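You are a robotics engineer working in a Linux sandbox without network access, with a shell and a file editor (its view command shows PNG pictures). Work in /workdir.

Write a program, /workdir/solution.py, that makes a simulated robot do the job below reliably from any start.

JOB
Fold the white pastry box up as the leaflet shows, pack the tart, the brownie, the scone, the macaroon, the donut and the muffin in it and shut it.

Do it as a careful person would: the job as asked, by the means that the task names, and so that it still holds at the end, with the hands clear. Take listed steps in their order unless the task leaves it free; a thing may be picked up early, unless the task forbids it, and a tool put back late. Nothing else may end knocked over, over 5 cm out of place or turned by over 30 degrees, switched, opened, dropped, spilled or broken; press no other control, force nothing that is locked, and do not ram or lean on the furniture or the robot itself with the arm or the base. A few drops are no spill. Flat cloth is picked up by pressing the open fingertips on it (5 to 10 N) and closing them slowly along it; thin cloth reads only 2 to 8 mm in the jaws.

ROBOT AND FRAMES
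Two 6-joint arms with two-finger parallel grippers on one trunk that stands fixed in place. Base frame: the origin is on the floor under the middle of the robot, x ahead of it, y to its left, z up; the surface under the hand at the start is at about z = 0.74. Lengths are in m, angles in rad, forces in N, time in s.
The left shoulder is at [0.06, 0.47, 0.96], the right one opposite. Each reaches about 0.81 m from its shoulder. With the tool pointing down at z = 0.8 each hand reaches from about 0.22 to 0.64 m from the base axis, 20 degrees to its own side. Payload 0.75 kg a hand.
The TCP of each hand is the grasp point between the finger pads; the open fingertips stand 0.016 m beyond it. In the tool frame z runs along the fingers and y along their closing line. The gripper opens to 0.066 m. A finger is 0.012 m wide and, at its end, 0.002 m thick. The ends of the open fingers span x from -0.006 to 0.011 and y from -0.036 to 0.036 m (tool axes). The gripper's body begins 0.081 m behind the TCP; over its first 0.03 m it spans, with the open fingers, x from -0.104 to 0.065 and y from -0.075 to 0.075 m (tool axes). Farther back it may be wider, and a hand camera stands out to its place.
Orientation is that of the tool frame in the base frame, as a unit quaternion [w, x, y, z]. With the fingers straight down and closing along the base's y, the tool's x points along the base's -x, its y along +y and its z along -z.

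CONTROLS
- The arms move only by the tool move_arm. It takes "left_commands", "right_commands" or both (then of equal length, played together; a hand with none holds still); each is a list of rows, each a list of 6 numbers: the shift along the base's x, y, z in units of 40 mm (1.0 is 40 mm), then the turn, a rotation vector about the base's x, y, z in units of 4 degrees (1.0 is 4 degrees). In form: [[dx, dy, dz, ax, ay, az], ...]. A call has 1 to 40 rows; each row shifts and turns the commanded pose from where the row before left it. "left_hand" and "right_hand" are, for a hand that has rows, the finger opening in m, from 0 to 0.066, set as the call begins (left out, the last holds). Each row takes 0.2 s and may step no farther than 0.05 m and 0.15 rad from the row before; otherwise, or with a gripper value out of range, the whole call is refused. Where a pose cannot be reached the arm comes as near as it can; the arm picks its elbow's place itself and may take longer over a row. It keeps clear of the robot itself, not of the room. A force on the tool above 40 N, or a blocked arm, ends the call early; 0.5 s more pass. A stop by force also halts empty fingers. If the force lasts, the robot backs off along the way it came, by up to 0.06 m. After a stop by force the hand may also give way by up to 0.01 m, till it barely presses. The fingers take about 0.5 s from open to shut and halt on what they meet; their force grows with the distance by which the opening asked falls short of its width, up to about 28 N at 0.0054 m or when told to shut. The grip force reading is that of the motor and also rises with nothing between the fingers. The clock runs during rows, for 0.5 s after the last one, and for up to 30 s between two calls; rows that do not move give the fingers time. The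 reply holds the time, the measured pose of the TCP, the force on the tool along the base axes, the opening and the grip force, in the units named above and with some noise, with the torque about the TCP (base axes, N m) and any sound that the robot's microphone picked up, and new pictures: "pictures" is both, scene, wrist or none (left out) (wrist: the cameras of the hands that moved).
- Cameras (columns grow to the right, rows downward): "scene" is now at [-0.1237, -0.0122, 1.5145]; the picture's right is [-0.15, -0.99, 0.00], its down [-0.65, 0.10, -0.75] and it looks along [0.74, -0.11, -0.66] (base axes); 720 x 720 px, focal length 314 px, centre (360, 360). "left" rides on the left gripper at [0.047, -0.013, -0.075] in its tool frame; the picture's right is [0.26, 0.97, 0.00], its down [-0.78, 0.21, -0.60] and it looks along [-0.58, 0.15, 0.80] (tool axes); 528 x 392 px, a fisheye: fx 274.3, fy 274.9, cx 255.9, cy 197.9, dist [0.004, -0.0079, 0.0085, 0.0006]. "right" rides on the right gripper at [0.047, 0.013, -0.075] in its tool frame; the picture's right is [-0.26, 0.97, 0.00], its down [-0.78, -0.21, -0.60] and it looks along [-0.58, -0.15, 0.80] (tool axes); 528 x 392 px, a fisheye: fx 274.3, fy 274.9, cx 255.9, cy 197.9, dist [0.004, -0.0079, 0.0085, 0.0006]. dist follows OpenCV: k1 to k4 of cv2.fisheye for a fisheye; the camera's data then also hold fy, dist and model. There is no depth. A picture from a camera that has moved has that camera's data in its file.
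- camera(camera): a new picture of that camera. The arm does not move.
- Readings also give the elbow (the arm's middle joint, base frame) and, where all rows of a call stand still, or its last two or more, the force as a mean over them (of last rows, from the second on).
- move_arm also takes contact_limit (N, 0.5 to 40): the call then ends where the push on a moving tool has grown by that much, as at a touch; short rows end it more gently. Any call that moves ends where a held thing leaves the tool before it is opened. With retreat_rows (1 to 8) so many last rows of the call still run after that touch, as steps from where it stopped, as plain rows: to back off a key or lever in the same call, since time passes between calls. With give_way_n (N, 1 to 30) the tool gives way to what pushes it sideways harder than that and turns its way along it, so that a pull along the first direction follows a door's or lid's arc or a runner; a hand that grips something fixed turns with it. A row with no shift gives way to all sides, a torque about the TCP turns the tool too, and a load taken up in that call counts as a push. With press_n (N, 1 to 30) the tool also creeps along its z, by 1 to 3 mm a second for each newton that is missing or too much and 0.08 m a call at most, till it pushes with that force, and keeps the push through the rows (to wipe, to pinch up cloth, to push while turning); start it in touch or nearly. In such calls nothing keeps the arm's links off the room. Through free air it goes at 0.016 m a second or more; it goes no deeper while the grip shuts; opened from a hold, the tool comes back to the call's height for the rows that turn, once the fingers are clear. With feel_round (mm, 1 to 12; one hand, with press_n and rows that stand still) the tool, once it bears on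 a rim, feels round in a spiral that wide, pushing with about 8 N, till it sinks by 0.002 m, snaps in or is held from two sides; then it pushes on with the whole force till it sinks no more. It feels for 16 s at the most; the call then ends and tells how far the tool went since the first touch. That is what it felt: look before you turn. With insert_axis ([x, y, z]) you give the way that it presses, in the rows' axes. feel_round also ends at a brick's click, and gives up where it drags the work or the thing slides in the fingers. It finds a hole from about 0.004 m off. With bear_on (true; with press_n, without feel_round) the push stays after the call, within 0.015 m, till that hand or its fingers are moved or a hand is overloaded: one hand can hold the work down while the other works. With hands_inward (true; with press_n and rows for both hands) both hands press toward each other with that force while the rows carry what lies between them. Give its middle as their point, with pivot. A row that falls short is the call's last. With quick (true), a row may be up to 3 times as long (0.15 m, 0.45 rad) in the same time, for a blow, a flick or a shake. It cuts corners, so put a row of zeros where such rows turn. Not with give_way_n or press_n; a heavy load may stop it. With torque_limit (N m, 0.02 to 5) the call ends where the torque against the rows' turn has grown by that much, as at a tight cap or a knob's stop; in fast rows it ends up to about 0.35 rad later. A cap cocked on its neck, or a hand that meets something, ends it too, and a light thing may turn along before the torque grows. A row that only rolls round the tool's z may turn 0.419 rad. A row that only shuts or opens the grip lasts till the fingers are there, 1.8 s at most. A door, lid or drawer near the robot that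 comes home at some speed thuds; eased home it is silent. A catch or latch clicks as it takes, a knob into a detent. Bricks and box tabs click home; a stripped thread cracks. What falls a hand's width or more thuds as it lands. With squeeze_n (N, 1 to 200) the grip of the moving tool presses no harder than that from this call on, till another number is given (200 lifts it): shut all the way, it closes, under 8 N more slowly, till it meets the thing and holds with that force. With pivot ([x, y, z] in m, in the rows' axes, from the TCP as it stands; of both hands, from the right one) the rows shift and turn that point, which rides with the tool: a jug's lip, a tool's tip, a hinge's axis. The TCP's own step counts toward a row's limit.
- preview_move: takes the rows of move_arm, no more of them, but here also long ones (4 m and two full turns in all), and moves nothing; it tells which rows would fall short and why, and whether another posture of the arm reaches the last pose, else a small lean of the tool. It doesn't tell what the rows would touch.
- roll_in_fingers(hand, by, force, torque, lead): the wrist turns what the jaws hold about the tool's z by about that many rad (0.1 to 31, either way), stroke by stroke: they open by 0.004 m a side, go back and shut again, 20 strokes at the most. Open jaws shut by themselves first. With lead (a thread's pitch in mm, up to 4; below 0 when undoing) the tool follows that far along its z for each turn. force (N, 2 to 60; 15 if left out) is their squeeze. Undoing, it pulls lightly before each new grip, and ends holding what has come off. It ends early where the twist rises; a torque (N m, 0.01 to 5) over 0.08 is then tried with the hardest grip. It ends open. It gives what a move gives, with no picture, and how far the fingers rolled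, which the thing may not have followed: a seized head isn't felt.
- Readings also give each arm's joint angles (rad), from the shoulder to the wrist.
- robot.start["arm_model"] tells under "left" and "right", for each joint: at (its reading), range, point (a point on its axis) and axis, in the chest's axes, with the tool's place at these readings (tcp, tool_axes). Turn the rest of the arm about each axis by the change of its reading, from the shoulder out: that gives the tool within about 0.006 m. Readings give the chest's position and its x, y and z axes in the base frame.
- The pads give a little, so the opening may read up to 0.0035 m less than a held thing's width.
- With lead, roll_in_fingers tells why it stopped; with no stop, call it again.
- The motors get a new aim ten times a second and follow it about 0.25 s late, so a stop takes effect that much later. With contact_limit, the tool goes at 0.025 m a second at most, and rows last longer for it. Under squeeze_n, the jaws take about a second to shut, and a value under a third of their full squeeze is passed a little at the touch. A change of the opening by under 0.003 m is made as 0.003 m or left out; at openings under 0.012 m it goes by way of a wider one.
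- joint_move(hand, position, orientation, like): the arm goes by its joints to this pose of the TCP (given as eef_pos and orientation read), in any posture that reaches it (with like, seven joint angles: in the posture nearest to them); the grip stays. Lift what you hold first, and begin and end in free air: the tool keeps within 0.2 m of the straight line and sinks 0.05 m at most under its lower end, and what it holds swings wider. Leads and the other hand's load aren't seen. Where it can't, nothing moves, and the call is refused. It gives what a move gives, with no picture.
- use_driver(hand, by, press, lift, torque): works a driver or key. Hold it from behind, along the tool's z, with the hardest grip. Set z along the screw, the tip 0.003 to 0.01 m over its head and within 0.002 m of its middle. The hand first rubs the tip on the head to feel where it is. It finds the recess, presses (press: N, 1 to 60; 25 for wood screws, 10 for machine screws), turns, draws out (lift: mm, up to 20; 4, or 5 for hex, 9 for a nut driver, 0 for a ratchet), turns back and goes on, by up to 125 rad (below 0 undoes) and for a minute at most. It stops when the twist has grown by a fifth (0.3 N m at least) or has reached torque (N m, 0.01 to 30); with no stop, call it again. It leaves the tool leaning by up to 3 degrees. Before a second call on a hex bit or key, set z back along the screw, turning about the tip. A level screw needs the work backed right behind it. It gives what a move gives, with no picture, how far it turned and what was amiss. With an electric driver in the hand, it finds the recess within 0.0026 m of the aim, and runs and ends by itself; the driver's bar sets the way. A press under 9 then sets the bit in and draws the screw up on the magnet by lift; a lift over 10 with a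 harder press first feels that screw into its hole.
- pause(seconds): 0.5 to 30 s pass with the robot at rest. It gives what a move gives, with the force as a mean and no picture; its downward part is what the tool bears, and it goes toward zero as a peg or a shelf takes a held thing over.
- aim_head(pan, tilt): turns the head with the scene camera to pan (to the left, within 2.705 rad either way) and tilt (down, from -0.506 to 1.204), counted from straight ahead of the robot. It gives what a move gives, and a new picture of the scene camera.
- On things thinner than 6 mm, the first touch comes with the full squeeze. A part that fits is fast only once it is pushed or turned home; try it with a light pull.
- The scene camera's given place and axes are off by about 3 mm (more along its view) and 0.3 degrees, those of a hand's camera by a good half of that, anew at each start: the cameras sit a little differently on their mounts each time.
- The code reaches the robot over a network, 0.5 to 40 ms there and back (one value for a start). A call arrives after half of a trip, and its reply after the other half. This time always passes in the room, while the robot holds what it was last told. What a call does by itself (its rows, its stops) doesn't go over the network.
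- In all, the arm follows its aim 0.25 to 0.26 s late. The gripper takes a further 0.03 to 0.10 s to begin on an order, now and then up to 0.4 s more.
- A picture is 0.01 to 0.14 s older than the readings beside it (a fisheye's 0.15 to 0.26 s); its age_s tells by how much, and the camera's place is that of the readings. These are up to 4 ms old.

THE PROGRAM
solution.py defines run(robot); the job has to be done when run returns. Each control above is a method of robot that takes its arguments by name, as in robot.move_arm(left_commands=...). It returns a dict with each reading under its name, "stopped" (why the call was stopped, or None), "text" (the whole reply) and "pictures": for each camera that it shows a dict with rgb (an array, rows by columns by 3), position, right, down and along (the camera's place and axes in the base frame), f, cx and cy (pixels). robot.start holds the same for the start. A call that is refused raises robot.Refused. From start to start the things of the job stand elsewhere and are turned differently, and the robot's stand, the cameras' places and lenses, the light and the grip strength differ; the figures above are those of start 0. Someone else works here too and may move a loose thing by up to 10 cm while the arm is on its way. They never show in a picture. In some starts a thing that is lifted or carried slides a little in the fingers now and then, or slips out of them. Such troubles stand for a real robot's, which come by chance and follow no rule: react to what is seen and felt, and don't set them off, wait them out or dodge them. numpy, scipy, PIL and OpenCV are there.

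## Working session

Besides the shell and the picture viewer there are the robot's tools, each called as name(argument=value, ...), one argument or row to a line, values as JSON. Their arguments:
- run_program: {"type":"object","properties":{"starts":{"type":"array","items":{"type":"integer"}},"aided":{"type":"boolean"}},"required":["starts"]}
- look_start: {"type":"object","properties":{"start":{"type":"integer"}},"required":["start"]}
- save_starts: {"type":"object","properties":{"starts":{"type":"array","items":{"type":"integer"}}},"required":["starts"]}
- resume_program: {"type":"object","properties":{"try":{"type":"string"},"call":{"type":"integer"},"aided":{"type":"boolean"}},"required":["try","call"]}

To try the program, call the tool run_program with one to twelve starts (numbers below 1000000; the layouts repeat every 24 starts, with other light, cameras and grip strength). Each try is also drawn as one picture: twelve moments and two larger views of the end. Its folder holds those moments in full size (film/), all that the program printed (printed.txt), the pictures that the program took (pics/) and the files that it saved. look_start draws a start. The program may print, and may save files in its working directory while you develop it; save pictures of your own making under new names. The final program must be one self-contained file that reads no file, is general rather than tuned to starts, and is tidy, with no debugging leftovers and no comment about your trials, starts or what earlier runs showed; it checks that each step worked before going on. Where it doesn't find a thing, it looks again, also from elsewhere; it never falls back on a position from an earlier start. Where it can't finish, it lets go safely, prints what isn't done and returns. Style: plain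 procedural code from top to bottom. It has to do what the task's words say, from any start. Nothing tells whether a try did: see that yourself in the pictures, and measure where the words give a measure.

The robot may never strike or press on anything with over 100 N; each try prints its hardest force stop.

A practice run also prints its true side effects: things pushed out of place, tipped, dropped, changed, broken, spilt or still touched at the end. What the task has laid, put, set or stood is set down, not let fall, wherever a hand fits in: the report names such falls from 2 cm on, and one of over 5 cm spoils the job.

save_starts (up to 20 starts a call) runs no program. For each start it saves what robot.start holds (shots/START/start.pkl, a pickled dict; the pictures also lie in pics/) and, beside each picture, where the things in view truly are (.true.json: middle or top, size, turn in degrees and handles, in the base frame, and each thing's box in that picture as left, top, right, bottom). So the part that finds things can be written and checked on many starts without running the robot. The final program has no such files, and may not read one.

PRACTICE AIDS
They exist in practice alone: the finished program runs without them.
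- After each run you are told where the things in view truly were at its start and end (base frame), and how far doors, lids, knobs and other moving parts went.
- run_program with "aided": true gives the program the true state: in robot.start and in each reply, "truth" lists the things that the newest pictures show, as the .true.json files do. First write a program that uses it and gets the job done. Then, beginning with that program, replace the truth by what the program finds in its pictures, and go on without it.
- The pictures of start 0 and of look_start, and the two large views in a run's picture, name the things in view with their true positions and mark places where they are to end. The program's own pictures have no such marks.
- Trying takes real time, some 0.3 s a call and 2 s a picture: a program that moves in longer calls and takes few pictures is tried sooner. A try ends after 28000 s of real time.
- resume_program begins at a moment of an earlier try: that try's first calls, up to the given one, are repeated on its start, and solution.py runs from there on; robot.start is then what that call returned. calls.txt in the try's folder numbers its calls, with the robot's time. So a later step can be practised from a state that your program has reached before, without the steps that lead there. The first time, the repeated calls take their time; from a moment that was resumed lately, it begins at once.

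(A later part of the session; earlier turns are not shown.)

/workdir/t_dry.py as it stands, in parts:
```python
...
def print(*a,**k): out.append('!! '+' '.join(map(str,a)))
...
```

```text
truly, parts that move: white pastry box front wall turns from 90 (shut) to 0 (open) degrees: -0 at the start, -6 to 90.6 on the way, 51.4 at the end; white pastry box wall top turns from 90 (shut) to 0 (open) degrees: -0 at the start, -0.6 to 74.5 on the way, 39.8 at the end; white pastry box inner wall turns from 90 (shut) to 0 (open) degrees: -0 at the start, -0.4 to 114 on the way, 67.3 at the end; white pastry box left side turns from 90 (shut) to 0 (open) degrees: 0 at the start, 0 to 166.6 on the way, 91 at the end; white pastry box left front ear turns from 90 (shut) to 0 (open) degrees: -0 at the start, -76.8 to 152.5 on the way, 88.8 at the end; white pastry box right side turns from 90 (shut) to 0 (open) degrees: 0 at the start, 0 to 167.6 on the way, 90.4 at the end; white pastry box right front ear turns from 90 (shut) to 0 (open) degrees: -0 at the start, -81.5 to 152.6 on the way, 88.3 at the end; white pastry box back wall turns from 90 (shut) to 0 (open) degrees: -0 at the start, -3.7 to 6.6 on the way, -0 at the end
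rolling the front wall: the tabs did not click home
rolling the front wall: stopped in row 3 (right hand): the force on the tool passed its limit at 40 N (the readings are from after the stop); the commanded pose is now the measured one
rolling the front wall: the tabs did not click home
rolling the front wall: stopped in row 3 (right hand): the force on the tool passed its limit at 40 N (the readings are from after the stop); the commanded pose is now the measured one
rolling the front wall: the tabs did not click home
rolling the front wall: stopped in row 3 (right hand): the force on the tool passed its limit at 40 N (the readings are from after the stop); the commanded pose is now the measured one
rolling the front wall: the tabs did not click home
rolling the front wall: stopped in row 2 (right hand): the force on the tool passed its limit at 40 N (the readings are from after the stop); the commanded pose is now the measured one
rolling the front wall: the tabs did not click home
rolling the front wall: stopped in row 2 (right hand): the force on the tool passed its limit at 40 N (the readings are from after the stop); the commanded pose is now the measured one
rolling the front wall: the tabs did not click home
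Not done: rolling the front wall, and all that follows it.

start 1107: the program ran to its end; ended at 1133 s after 518 calls; force stops 0; side effects: none; picture: runs/120_start1107/film.png
truly, at the start (base frame, m): white pastry box middle [0.394, 0.226, 0.741], turned -14.0 degrees; tart middle [0.508, -0.334, 0.751], turned -10.0 degrees; white pastry box inside top [0.394, 0.228, 0.742], turned -14.0 degrees; brownie middle [0.551, -0.239, 0.751], turned -77.0 degrees; scone middle [0.362, -0.361, 0.753], turned 103.0 degrees; macaroon middle [0.407, -0.111, 0.754], turned 39.0 degrees; donut middle [0.318, -0.099, 0.75], turned 16.0 degrees; muffin middle [0.536, -0.063, 0.755], turned 125.0 degrees; white pastry box front wall middle [0.363, 0.1, 0.741], turned to -0.0 degrees (shut 90.0, open 0.0); white pastry box wall top middle [0.356, 0.072, 0.741], turned to -0.0 degrees (shut 90.0, open 0.0); white pastry box inner wall middle [0.349, 0.045, 0.741], turned to -0.0 degrees (shut 90.0, open 0.0); white pastry box left front ear middle [0.239, 0.129, 0.741], turned to -0.0 degrees (shut 90.0, open 0.0); white pastry box right front ear middle [0.486, 0.068, 0.741], turned to -0.0 degrees (shut 90.0, open 0.0); white pastry box left side middle [0.271, 0.257, 0.741], turned to -0.0 degrees (shut 90.0, open 0.0); white pastry box right side middle [0.517, 0.196, 0.741], turned to 0.0 degrees (shut 90.0, open 0.0); white pastry box back wall middle [0.425, 0.353, 0.741], turned to -0.0 degrees (shut 90.0, open 0.0)
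truly, at the end (base frame, m): white pastry box middle [0.34, 0.039, 0.741], turned -2.0 degrees; white pastry box inside top [0.341, 0.04, 0.742], turned -2.0 degrees; macaroon middle [0.297, 0.119, 0.756], turned 52.0 degrees; donut middle [0.295, 0.05, 0.752], turned -128.0 degrees; muffin middle [0.384, 0.114, 0.757], turned 173.0 degrees; white pastry box left back ear middle [0.271, 0.143, 0.767], turned to 90.9 degrees (shut 90.0, open 0.0); white pastry box back wall middle [0.344, 0.144, 0.767], turned to 88.3 degrees (shut 90.0, open 0.0); white pastry box right back ear middle [0.417, 0.138, 0.767], turned to 91.3 degrees (shut 90.0, open 0.0); white pastry box wall top middle [0.337, -0.064, 0.793], turned to 88.1 degrees (shut 90.0, open 0.0)
truly, parts that move: white pastry box front wall turns from 90 (shut) to 0 (open) degrees: -0 at the start, -4.3 to 90.6 on the way, 89.5 at the end; white pastry box wall top turns from 90 (shut) to 0 (open) degrees: -0 at the start, -0.3 to 102.7 on the way, 88.1 at the end; white pastry box inner wall turns from 90 (shut) to 0 (open) degrees: -0 at the start, -0 to 105.8 on the way, 91.1 at the end; white pastry box left front ear turns from 90 (shut) to 0 (open) degrees: -0 at the start, -81.7 to 152.4 on the way, 89.6 at the end; white pastry box right front ear turns from 90 (shut) to 0 (open) degrees: -0 at the start, -76.4 to 151.9 on the way, 89.6 at the end; white pastry box left side turns from 90 (shut) to 0 (open) degrees: -0 at the start, -0 to 167.6 on the way, 90.4 at the end; white pastry box right side turns from 90 (shut) to 0 (open) degrees: 0 at the start, 0 to 166.3 on the way, 90.1 at the end; white pastry box back wall turns from 90 (shut) to 0 (open) degrees: -0 at the start, -0.5 to 90.5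 on the way, 88.3 at the end
making room for packing: the pastry is not in the jaws
packing the pastries: the pastry is not in the jaws
The box is folded, packed and shut.

start 1108: the program ran to its end; ended at 1429 s after 745 calls; force stops 0; side effects: none; picture: runs/120_start1108/film.png
truly, at the start (base frame, m): white pastry box middle [0.429, 0.092, 0.741], turned 12.0 degrees; tart middle [0.271, -0.248, 0.751], turned -119.0 degrees; white pastry box inside top [0.428, 0.093, 0.742], turned 12.0 degrees; brownie middle [0.589, -0.189, 0.751], turned 77.0 degrees; scone middle [0.312, -0.168, 0.753], turned -68.0 degrees; macaroon middle [0.545, -0.302, 0.754], turned 117.0 degrees; donut middle [0.438, -0.232, 0.75], turned -126.0 degrees; muffin middle [0.416, -0.403, 0.755], turned 168.0 degrees; white pastry box left side middle [0.304, 0.066, 0.741], turned to 0.0 degrees (shut 90.0, open 0.0); white pastry box left front ear middle [0.331, -0.062, 0.741], turned to -0.0 degrees (shut 90.0, open 0.0); white pastry box front wall middle [0.455, -0.036, 0.741], turned to -0.0 degrees (shut 90.0, open 0.0); white pastry box wall top middle [0.461, -0.064, 0.741], turned to -0.0 degrees (shut 90.0, open 0.0); white pastry box left back ear middle [0.278, 0.194, 0.741], turned to 0.0 degrees (shut 90.0, open 0.0); white pastry box inner wall middle [0.467, -0.091, 0.741], turned to -0.0 degrees (shut 90.0, open 0.0); white pastry box back wall middle [0.402, 0.22, 0.741], turned to -0.0 degrees (shut 90.0, open 0.0); white pastry box right side middle [0.553, 0.118, 0.741], turned to 0.0 degrees (shut 90.0, open 0.0)
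truly, at the end (base frame, m): white pastry box middle [0.397, -0.02, 0.741], turned -12.0 degrees; white pastry box inside top [0.397, -0.019, 0.742], turned -12.0 degrees; white pastry box wall top middle [0.375, -0.12, 0.793], turned to 88.0 degrees (shut 90.0, open 0.0); white pastry box front wall middle [0.374, -0.122, 0.767], turned to 89.5 degrees (shut 90.0, open 0.0); white pastry box inner wall middle [0.376, -0.117, 0.768], turned to 91.2 degrees (shut 90.0, open 0.0); white pastry box lid flap middle [0.376, -0.114, 0.765], turned to 87.1 degrees (shut 90.0, open 0.0); white pastry box left back ear middle [0.346, 0.092, 0.767], turned to 97.4 degrees (shut 90.0, open 0.0)
truly, parts that move: white pastry box left side turns from 90 (shut) to 0 (open) degrees: 0 at the start, 0 to 165.3 on the way, 90 at the end; white pastry box left front ear turns from 90 (shut) to 0 (open) degrees: -0 at the start, -68.6 to 151.5 on the way, 89.6 at the end; white pastry box front wall turns from 90 (shut) to 0 (open) degrees: -0 at the start, -5.3 to 90.6 on the way, 89.5 at the end; white pastry box wall top turns from 90 (shut) to 0 (open) degrees: -0 at the start, -0.3 to 102.6 on the way, 88 at the end; white pastry box left back ear turns from 90 (shut) to 0 (open) degrees: 0 at the start, -69.5 to 172 on the way, 97.4 at the end; white pastry box inner wall turns from 90 (shut) to 0 (open) degrees: -0 at the start, -0.2 to 105.8 on the way, 91.2 at the end; white pastry box back wall turns from 90 (shut) to 0 (open) degrees: -0 at the start, -6.3 to 90.6 on the way, 88.8 at the end; white pastry box right side turns from 90 (shut) to 0 (open) degrees: 0 at the start, 0 to 168.2 on the way, 89.6 at the end
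folding up the other side wall: the box has been moved
The box is folded, packed and shut.

start 1109: the program ran to its end; ended at 1218 s after 563 calls; force stops 0; side effects: none; picture: runs/120_start1109/film.png
truly, at the start (base frame, m): white pastry box middle [0.415, 0.226, 0.741], turned -4.0 degrees; tart middle [0.314, -0.241, 0.751], turned -155.0 degrees; white pastry box inside top [0.415, 0.227, 0.742], turned -4.0 degrees; brownie middle [0.333, -0.323, 0.751], turned -35.0 degrees; scone middle [0.337, -0.135, 0.753], turned -80.0 degrees; macaroon middle [0.547, -0.065, 0.754], turned -7.0 degrees; donut middle [0.428, -0.306, 0.75], turned 150.0 degrees; muffin middle [0.493, -0.182, 0.755], turned 65.0 degrees; white pastry box wall top middle [0.405, 0.067, 0.741], turned to -0.0 degrees (shut 90.0, open 0.0); white pastry box front wall middle [0.406, 0.095, 0.741], turned to -0.0 degrees (shut 90.0, open 0.0); white pastry box inner wall middle [0.403, 0.039, 0.741], turned to -0.0 degrees (shut 90.0, open 0.0); white pastry box left front ear middle [0.28, 0.103, 0.741], turned to -0.0 degrees (shut 90.0, open 0.0); white pastry box left side middle [0.289, 0.234, 0.741], turned to 0.0 degrees (shut 90.0, open 0.0); white pastry box right front ear middle [0.533, 0.086, 0.741], turned to -0.0 degrees (shut 90.0, open 0.0); white pastry box right side middle [0.542, 0.217, 0.741], turned to 0.0 degrees (shut 90.0, open 0.0); white pastry box back wall middle [0.424, 0.356, 0.741], turned to -0.0 degrees (shut 90.0, open 0.0)
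truly, at the end (base frame, m): white pastry box middle [0.35, 0.035, 0.741], turned -2.0 degrees; white pastry box inside top [0.35, 0.037, 0.742], turned -2.0 degrees; macaroon middle [0.393, 0.108, 0.756], turned 41.0 degrees; white pastry box back wall middle [0.355, 0.141, 0.767], turned to 88.4 degrees (shut 90.0, open 0.0); white pastry box wall top middle [0.346, -0.067, 0.793], turned to 86.7 degrees (shut 90.0, open 0.0)
truly, parts that move: white pastry box wall top turns from 90 (shut) to 0 (open) degrees: -0 at the start, -0.3 to 99.8 on the way, 86.7 at the end; white pastry box front wall turns from 90 (shut) to 0 (open) degrees: -0 at the start, -4.7 to 90.6 on the way, 89.5 at the end; white pastry box inner wall turns from 90 (shut) to 0 (open) degrees: -0 at the start, -0.1 to 105.8 on the way, 92.5 at the end; white pastry box left front ear turns from 90 (shut) to 0 (open) degrees: -0 at the start, -80.7 to 151.8 on the way, 89.6 at the end; white pastry box left side turns from 90 (shut) to 0 (open) degrees: 0 at the start, 0 to 167.3 on the way, 90 at the end; white pastry box right front ear turns from 90 (shut) to 0 (open) degrees: -0 at the start, -81.6 to 151.3 on the way, 89.6 at the end; white pastry box right side turns from 90 (shut) to 0 (open) degrees: 0 at the start, 0 to 167.5 on the way, 90.2 at the end; white pastry box back wall turns from 90 (shut) to 0 (open) degrees: -0 at the start, -2.6 to 90.6 on the way, 88.4 at the end
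The box is folded, packed and shut.

start 1110: the program ran to its end; ended at 1142 s after 546 calls; force stops 0; side effects: none; picture: runs/120_start1110/film.png
truly, at the start (base frame, m): white pastry box middle [0.446, 0.143, 0.741], turned 20.0 degrees; tart middle [0.335, -0.115, 0.751], turned -12.0 degrees; white pastry box inside top [0.445, 0.144, 0.742], turned 20.0 degrees; brownie middle [0.39, -0.241, 0.751], turned 140.0 degrees; scone middle [0.474, -0.177, 0.753], turned 116.0 degrees; macaroon middle [0.359, -0.37, 0.754], turned -99.0 degrees; donut middle [0.586, -0.161, 0.75], turned 130.0 degrees; muffin middle [0.57, -0.258, 0.755], turned -85.0 degrees; white pastry box left front ear middle [0.373, -0.025, 0.741], turned to -0.0 degrees (shut 90.0, open 0.0); white pastry box left side middle [0.327, 0.098, 0.741], turned to 0.0 degrees (shut 90.0, open 0.0); white pastry box front wall middle [0.491, 0.02, 0.741], turned to -0.0 degrees (shut 90.0, open 0.0); white pastry box wall top middle [0.501, -0.007, 0.741], turned to -0.0 degrees (shut 90.0, open 0.0); white pastry box inner wall middle [0.511, -0.033, 0.741], turned to -0.0 degrees (shut 90.0, open 0.0); white pastry box left back ear middle [0.282, 0.22, 0.741], turned to 0.0 degrees (shut 90.0, open 0.0); white pastry box back wall middle [0.4, 0.265, 0.741], turned to -0.0 degrees (shut 90.0, open 0.0); white pastry box right front ear middle [0.61, 0.063, 0.741], turned to -0.0 degrees (shut 90.0, open 0.0)
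truly, at the end (base frame, m): white pastry box middle [0.35, 0.041, 0.741], turned -2.0 degrees; white pastry box inside top [0.35, 0.042, 0.742], turned -2.0 degrees; white pastry box back wall middle [0.354, 0.146, 0.767], turned to 89.3 degrees (shut 90.0, open 0.0); white pastry box wall top middle [0.346, -0.062, 0.793], turned to 83.6 degrees (shut 90.0, open 0.0)
truly, parts that move: white pastry box left front ear turns from 90 (shut) to 0 (open) degrees: -0 at the start, -79.7 to 152.1 on the way, 89.6 at the end; white pastry box left side turns from 90 (shut) to 0 (open) degrees: 0 at the start, 0 to 166.9 on the way, 89.5 at the end; white pastry box front wall turns from 90 (shut) to 0 (open) degrees: -0 at the start, -5.8 to 90.6 on the way, 89.5 at the end; white pastry box wall top turns from 90 (shut) to 0 (open) degrees: -0 at the start, -0.3 to 90.1 on the way, 83.6 at the end; white pastry box inner wall turns from 90 (shut) to 0 (open) degrees: -0 at the start, -0 to 107 on the way, 95.6 at the end; white pastry box left back ear turns from 90 (shut) to 0 (open) degrees: 0 at the start, -81.8 to 172 on the way, 95 at the end; white pastry box back wall turns from 90 (shut) to 0 (open) degrees: -0 at the start, -1 to 90.6 on the way, 89.3 at the end; white pastry box right front ear turns from 90 (shut) to 0 (open) degrees: -0 at the start, -81.2 to 151.6 on the way, 89.6 at the end
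The box is folded, packed and shut.

start 1111: the program ran to its end; ended at 1068 s after 497 calls; force stops 0; side effects: none; picture: runs/120_start1111/film.png
truly, at the start (base frame, m): white pastry box middle [0.426, 0.095, 0.741], turned -5.0 degrees; tart middle [0.454, -0.398, 0.751], turned -61.0 degrees; white pastry box inside top [0.426, 0.097, 0.742], turned -5.0 degrees; brownie middle [0.325, -0.221, 0.751], turned 100.0 degrees; scone middle [0.457, -0.19, 0.753], turned -80.0 degrees; macaroon middle [0.295, -0.107, 0.755], turned -159.0 degrees; donut middle [0.595, -0.226, 0.75], turned 79.0 degrees; muffin middle [0.516, -0.289, 0.755], turned -63.0 degrees; white pastry box left side middle [0.3, 0.107, 0.741], turned to 0.0 degrees (shut 90.0, open 0.0); white pastry box left front ear middle [0.288, -0.024, 0.741], turned to 0.0 degrees (shut 90.0, open 0.0); white pastry box front wall middle [0.415, -0.035, 0.741], turned to -0.0 degrees (shut 90.0, open 0.0); white pastry box wall top middle [0.412, -0.063, 0.741], turned to -0.0 degrees (shut 90.0, open 0.0); white pastry box inner wall middle [0.409, -0.091, 0.741], turned to -0.0 degrees (shut 90.0, open 0.0); white pastry box left back ear middle [0.312, 0.236, 0.741], turned to 0.0 degrees (shut 90.0, open 0.0); white pastry box back wall middle [0.438, 0.226, 0.741], turned to -0.0 degrees (shut 90.0, open 0.0); white pastry box right side middle [0.553, 0.084, 0.741], turned to -0.0 degrees (shut 90.0, open 0.0)
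truly, at the end (base frame, m): white pastry box inside top [0.428, -0.029, 0.742], turned 6.0 degrees; macaroon middle [0.377, 0.03, 0.756], turned -88.0 degrees; white pastry box wall top middle [0.44, -0.133, 0.793], turned to 87.3 degrees (shut 90.0, open 0.0); white pastry box front wall middle [0.44, -0.135, 0.767], turned to 89.5 degrees (shut 90.0, open 0.0); white pastry box inner wall middle [0.44, -0.13, 0.768], turned to 91.9 degrees (shut 90.0, open 0.0)
truly, parts that move: white pastry box left side turns from 90 (shut) to 0 (open) degrees: 0 at the start, 0 to 167.4 on the way, 90.2 at the end; white pastry box left front ear turns from 90 (shut) to 0 (open) degrees: 0 at the start, -81.1 to 151.9 on the way, 89.6 at the end; white pastry box front wall turns from 90 (shut) to 0 (open) degrees: -0 at the start, -4.4 to 90.6 on the way, 89.5 at the end; white pastry box wall top turns from 90 (shut) to 0 (open) degrees: -0 at the start, -0.3 to 102.7 on the way, 87.3 at the end; white pastry box inner wall turns from 90 (shut) to 0 (open) degrees: -0 at the start, -0 to 106.6 on the way, 91.9 at the end; white pastry box left back ear turns from 90 (shut) to 0 (open) degrees: 0 at the start, -81.9 to 172 on the way, 97.8 at the end; white pastry box back wall turns from 90 (shut) to 0 (open) degrees: -0 at the start, -5.1 to 90.6 on the way, 89.3 at the end; white pastry box right side turns from 90 (shut) to 0 (open) degrees: -0 at the start, -0 to 167.2 on the way, 89.5 at the end
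The box is folded, packed and shut.
```

```bash
cd /workdir; cat > both.py <<'E'
# for each start: last scene picture before the lid is shut, and the final one
import sys,glob,re,json,cv2,numpy as np
ims=[]
for d in sorted(glob.glob(f'/workdir/runs/{sys.argv[1]}_start*')):
    fs=sorted(glob.glob(d+'/pics/*_scene.png'),key=lambda f:int(f.split('/')[-1].split('_')[0]))
    for f in (fs[-int(sys.argv[2])],fs[-1]):
        im=cv2.resize(cv2.imread(f)[400:600,270:530],(312,240),interpolation=cv2.INTER_CUBIC)
        cv2.putText(im,d.split('start')[-1]+' '+f.split('/')[-1].split('_')[0],(4,16),0,0.55,(0,0,255),2); ims.append(im)
ims+=[0*ims[0]]*(-len(ims)%6)
cv2.imwrite('/workdir/pics/m.png',np.vstack([np.hstack(ims[i:i+6]) for i in range(0,len(ims),6)]))
E
python both.py 120 3
```

```text
(no output)
```

View /workdir/pics/m.png

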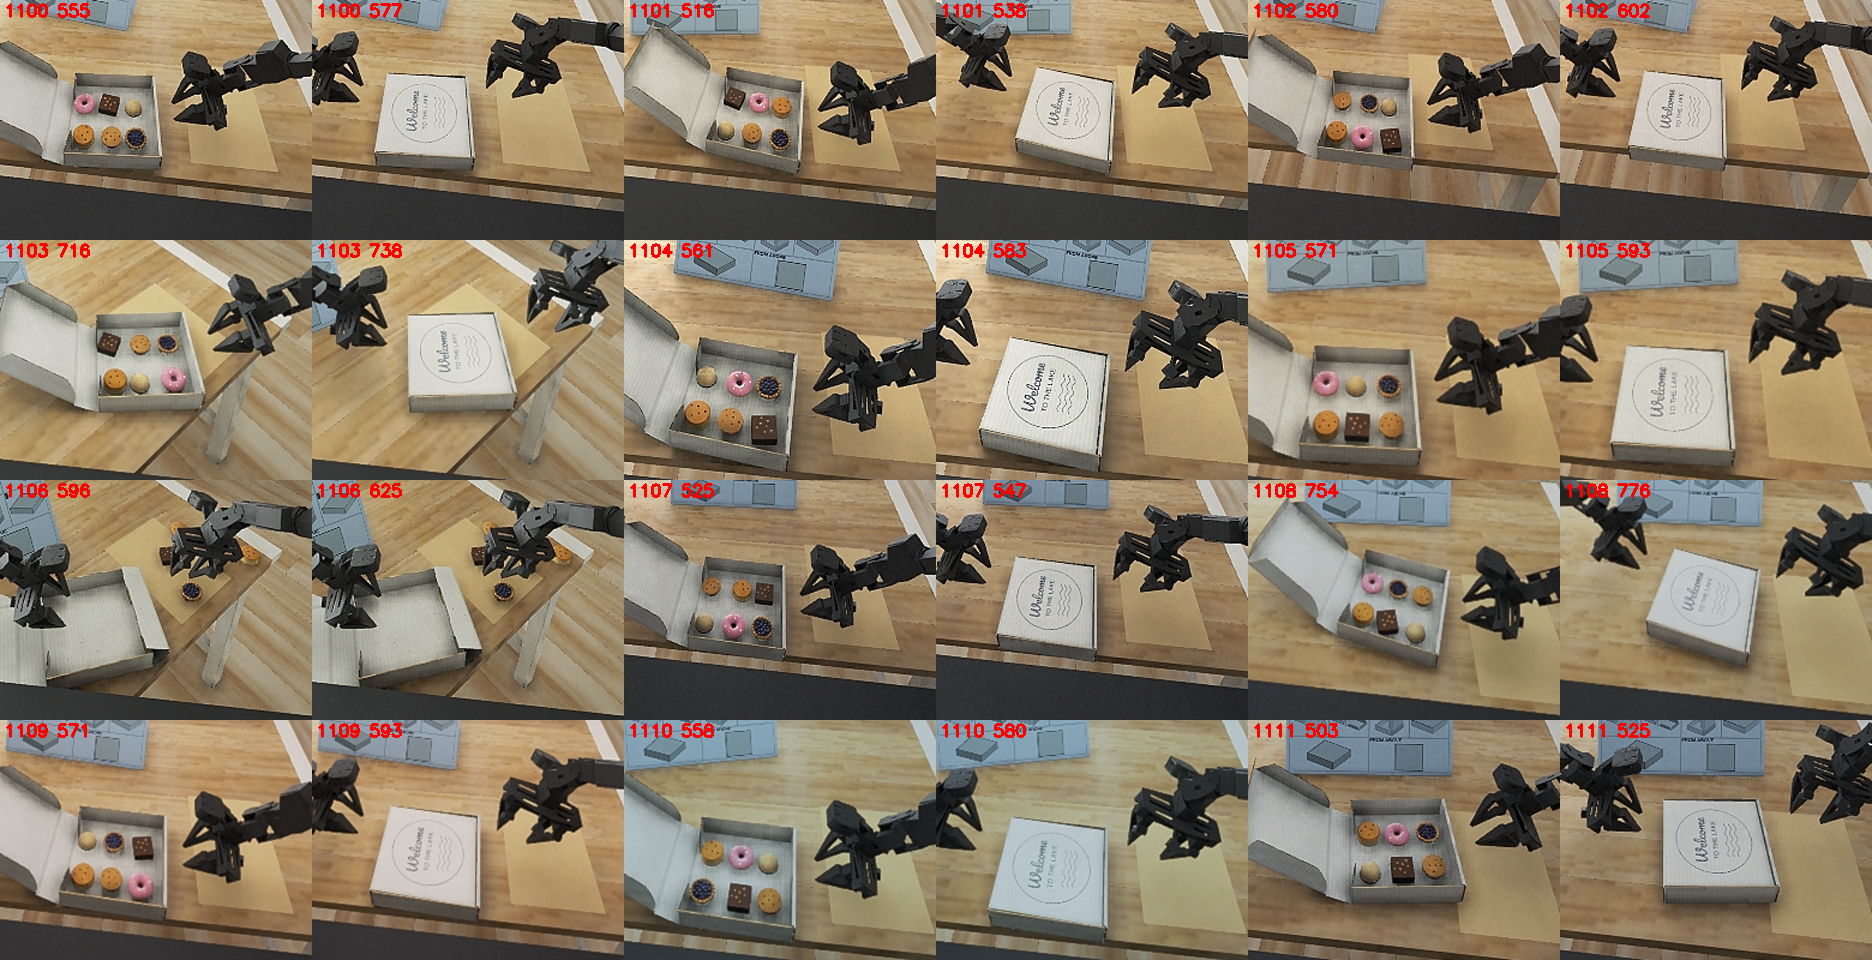

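```bash
cd /workdir && md5sum solution.py && wc -l solution.py && python lint.py; python -c "
import ast;ast.parse(open('solution.py').read());print('parses')"; grep -nE "open\(|pickle|imwrite|truth|np\.load|np\.save" solution.py | head; ls runs | tail -15
```

```text
10f09a615e213acdaeef0d4b5af1d916  solution.py
2751 solution.py
unused ['run']
dups []
unused local wall_need {'name', 'finger'}
unused local lift_need {'finger'}
unused local sweep_need {'finger'}
unused local ear_need {'flip'}
unused local squeeze_need {'finger'}
unused local front_need {'finger'}
unused local raise_needs {'sign', 'flip'}
unused local grasp_need {'flip'}
unused local rim_need {'flip'}
unused local flatten_need {'finger'}
{'edges': 2, 'leaflet': 2, 'moved': 2, 'springy': 2, 'held at': 2, 'grasp': 2}
long []
[]
["print(f'rolling the front wall: {mishap}')", "print(f'while letting go: {mishap}')", "print(f'{what}: {mishap}')", "print('The box is folded, packed and shut.')", "print(f'Not done: {step}, and all that follows it.')", "print(f'The {hand} hand stays where it is: {mishap}')"]
parses
119_start1040
119_start1047
119_start1055
120_start1100
120_start1101
120_start1102
120_start1103
120_start1104
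120_start1105
120_start1106
120_start1107
120_start1108
120_start1109
120_start1110
120_start1111
```

```bash
cd /workdir && for d in runs/120_*; do echo "== $d"; cat $d/printed.txt | tail -12; done
```

```text
== runs/120_start1100
folding up the other side wall: stopped in row 4 (left hand): the force on the tool passed its limit at 40 N (the readings are from after the stop); the commanded pose is now the measured one
packing the pastries: the pastry is not where it was
The box is folded, packed and shut.
== runs/120_start1101
The box is folded, packed and shut.
== runs/120_start1102
The box is folded, packed and shut.
== runs/120_start1103
rolling the front wall: stopped in row 2 (right hand): the force on the tool passed its limit at 50 N (the readings are from after the stop); the commanded pose is now the measured one
rolling the front wall: the tabs did not click home
The box is folded, packed and shut.
== runs/120_start1104
pressing in the wings: the wing does not stay in
The box is folded, packed and shut.
== runs/120_start1105
The box is folded, packed and shut.
== runs/120_start1106
rolling the front wall: the tabs did not click home
rolling the front wall: stopped in row 3 (right hand): the force on the tool passed its limit at 40 N (the readings are from after the stop); the commanded pose is now the measured one
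rolling the front wall: the tabs did not click home
rolling the front wall: stopped in row 3 (right hand): the force on the tool passed its limit at 40 N (the readings are from after the stop); the commanded pose is now the measured one
rolling the front wall: the tabs did not click home
rolling the front wall: stopped in row 3 (right hand): the force on the tool passed its limit at 40 N (the readings are from after the stop); the commanded pose is now the measured one
rolling the front wall: the tabs did not click home
rolling the front wall: stopped in row 2 (right hand): the force on the tool passed its limit at 40 N (the readings are from after the stop); the commanded pose is now the measured one
rolling the front wall: the tabs did not click home
rolling the front wall: stopped in row 2 (right hand): the force on the tool passed its limit at 40 N (the readings are from after the stop); the commanded pose is now the measured one
rolling the front wall: the tabs did not click home
Not done: rolling the front wall, and all that follows it.
== runs/120_start1107
making room for packing: the pastry is not in the jaws
packing the pastries: the pastry is not in the jaws
The box is folded, packed and shut.
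== runs/120_start1108
folding up the other side wall: the box has been moved
The box is folded, packed and shut.
== runs/120_start1109
The box is folded, packed and shut.
== runs/120_start1110
The box is folded, packed and shut.
== runs/120_start1111
The box is folded, packed and shut.
```

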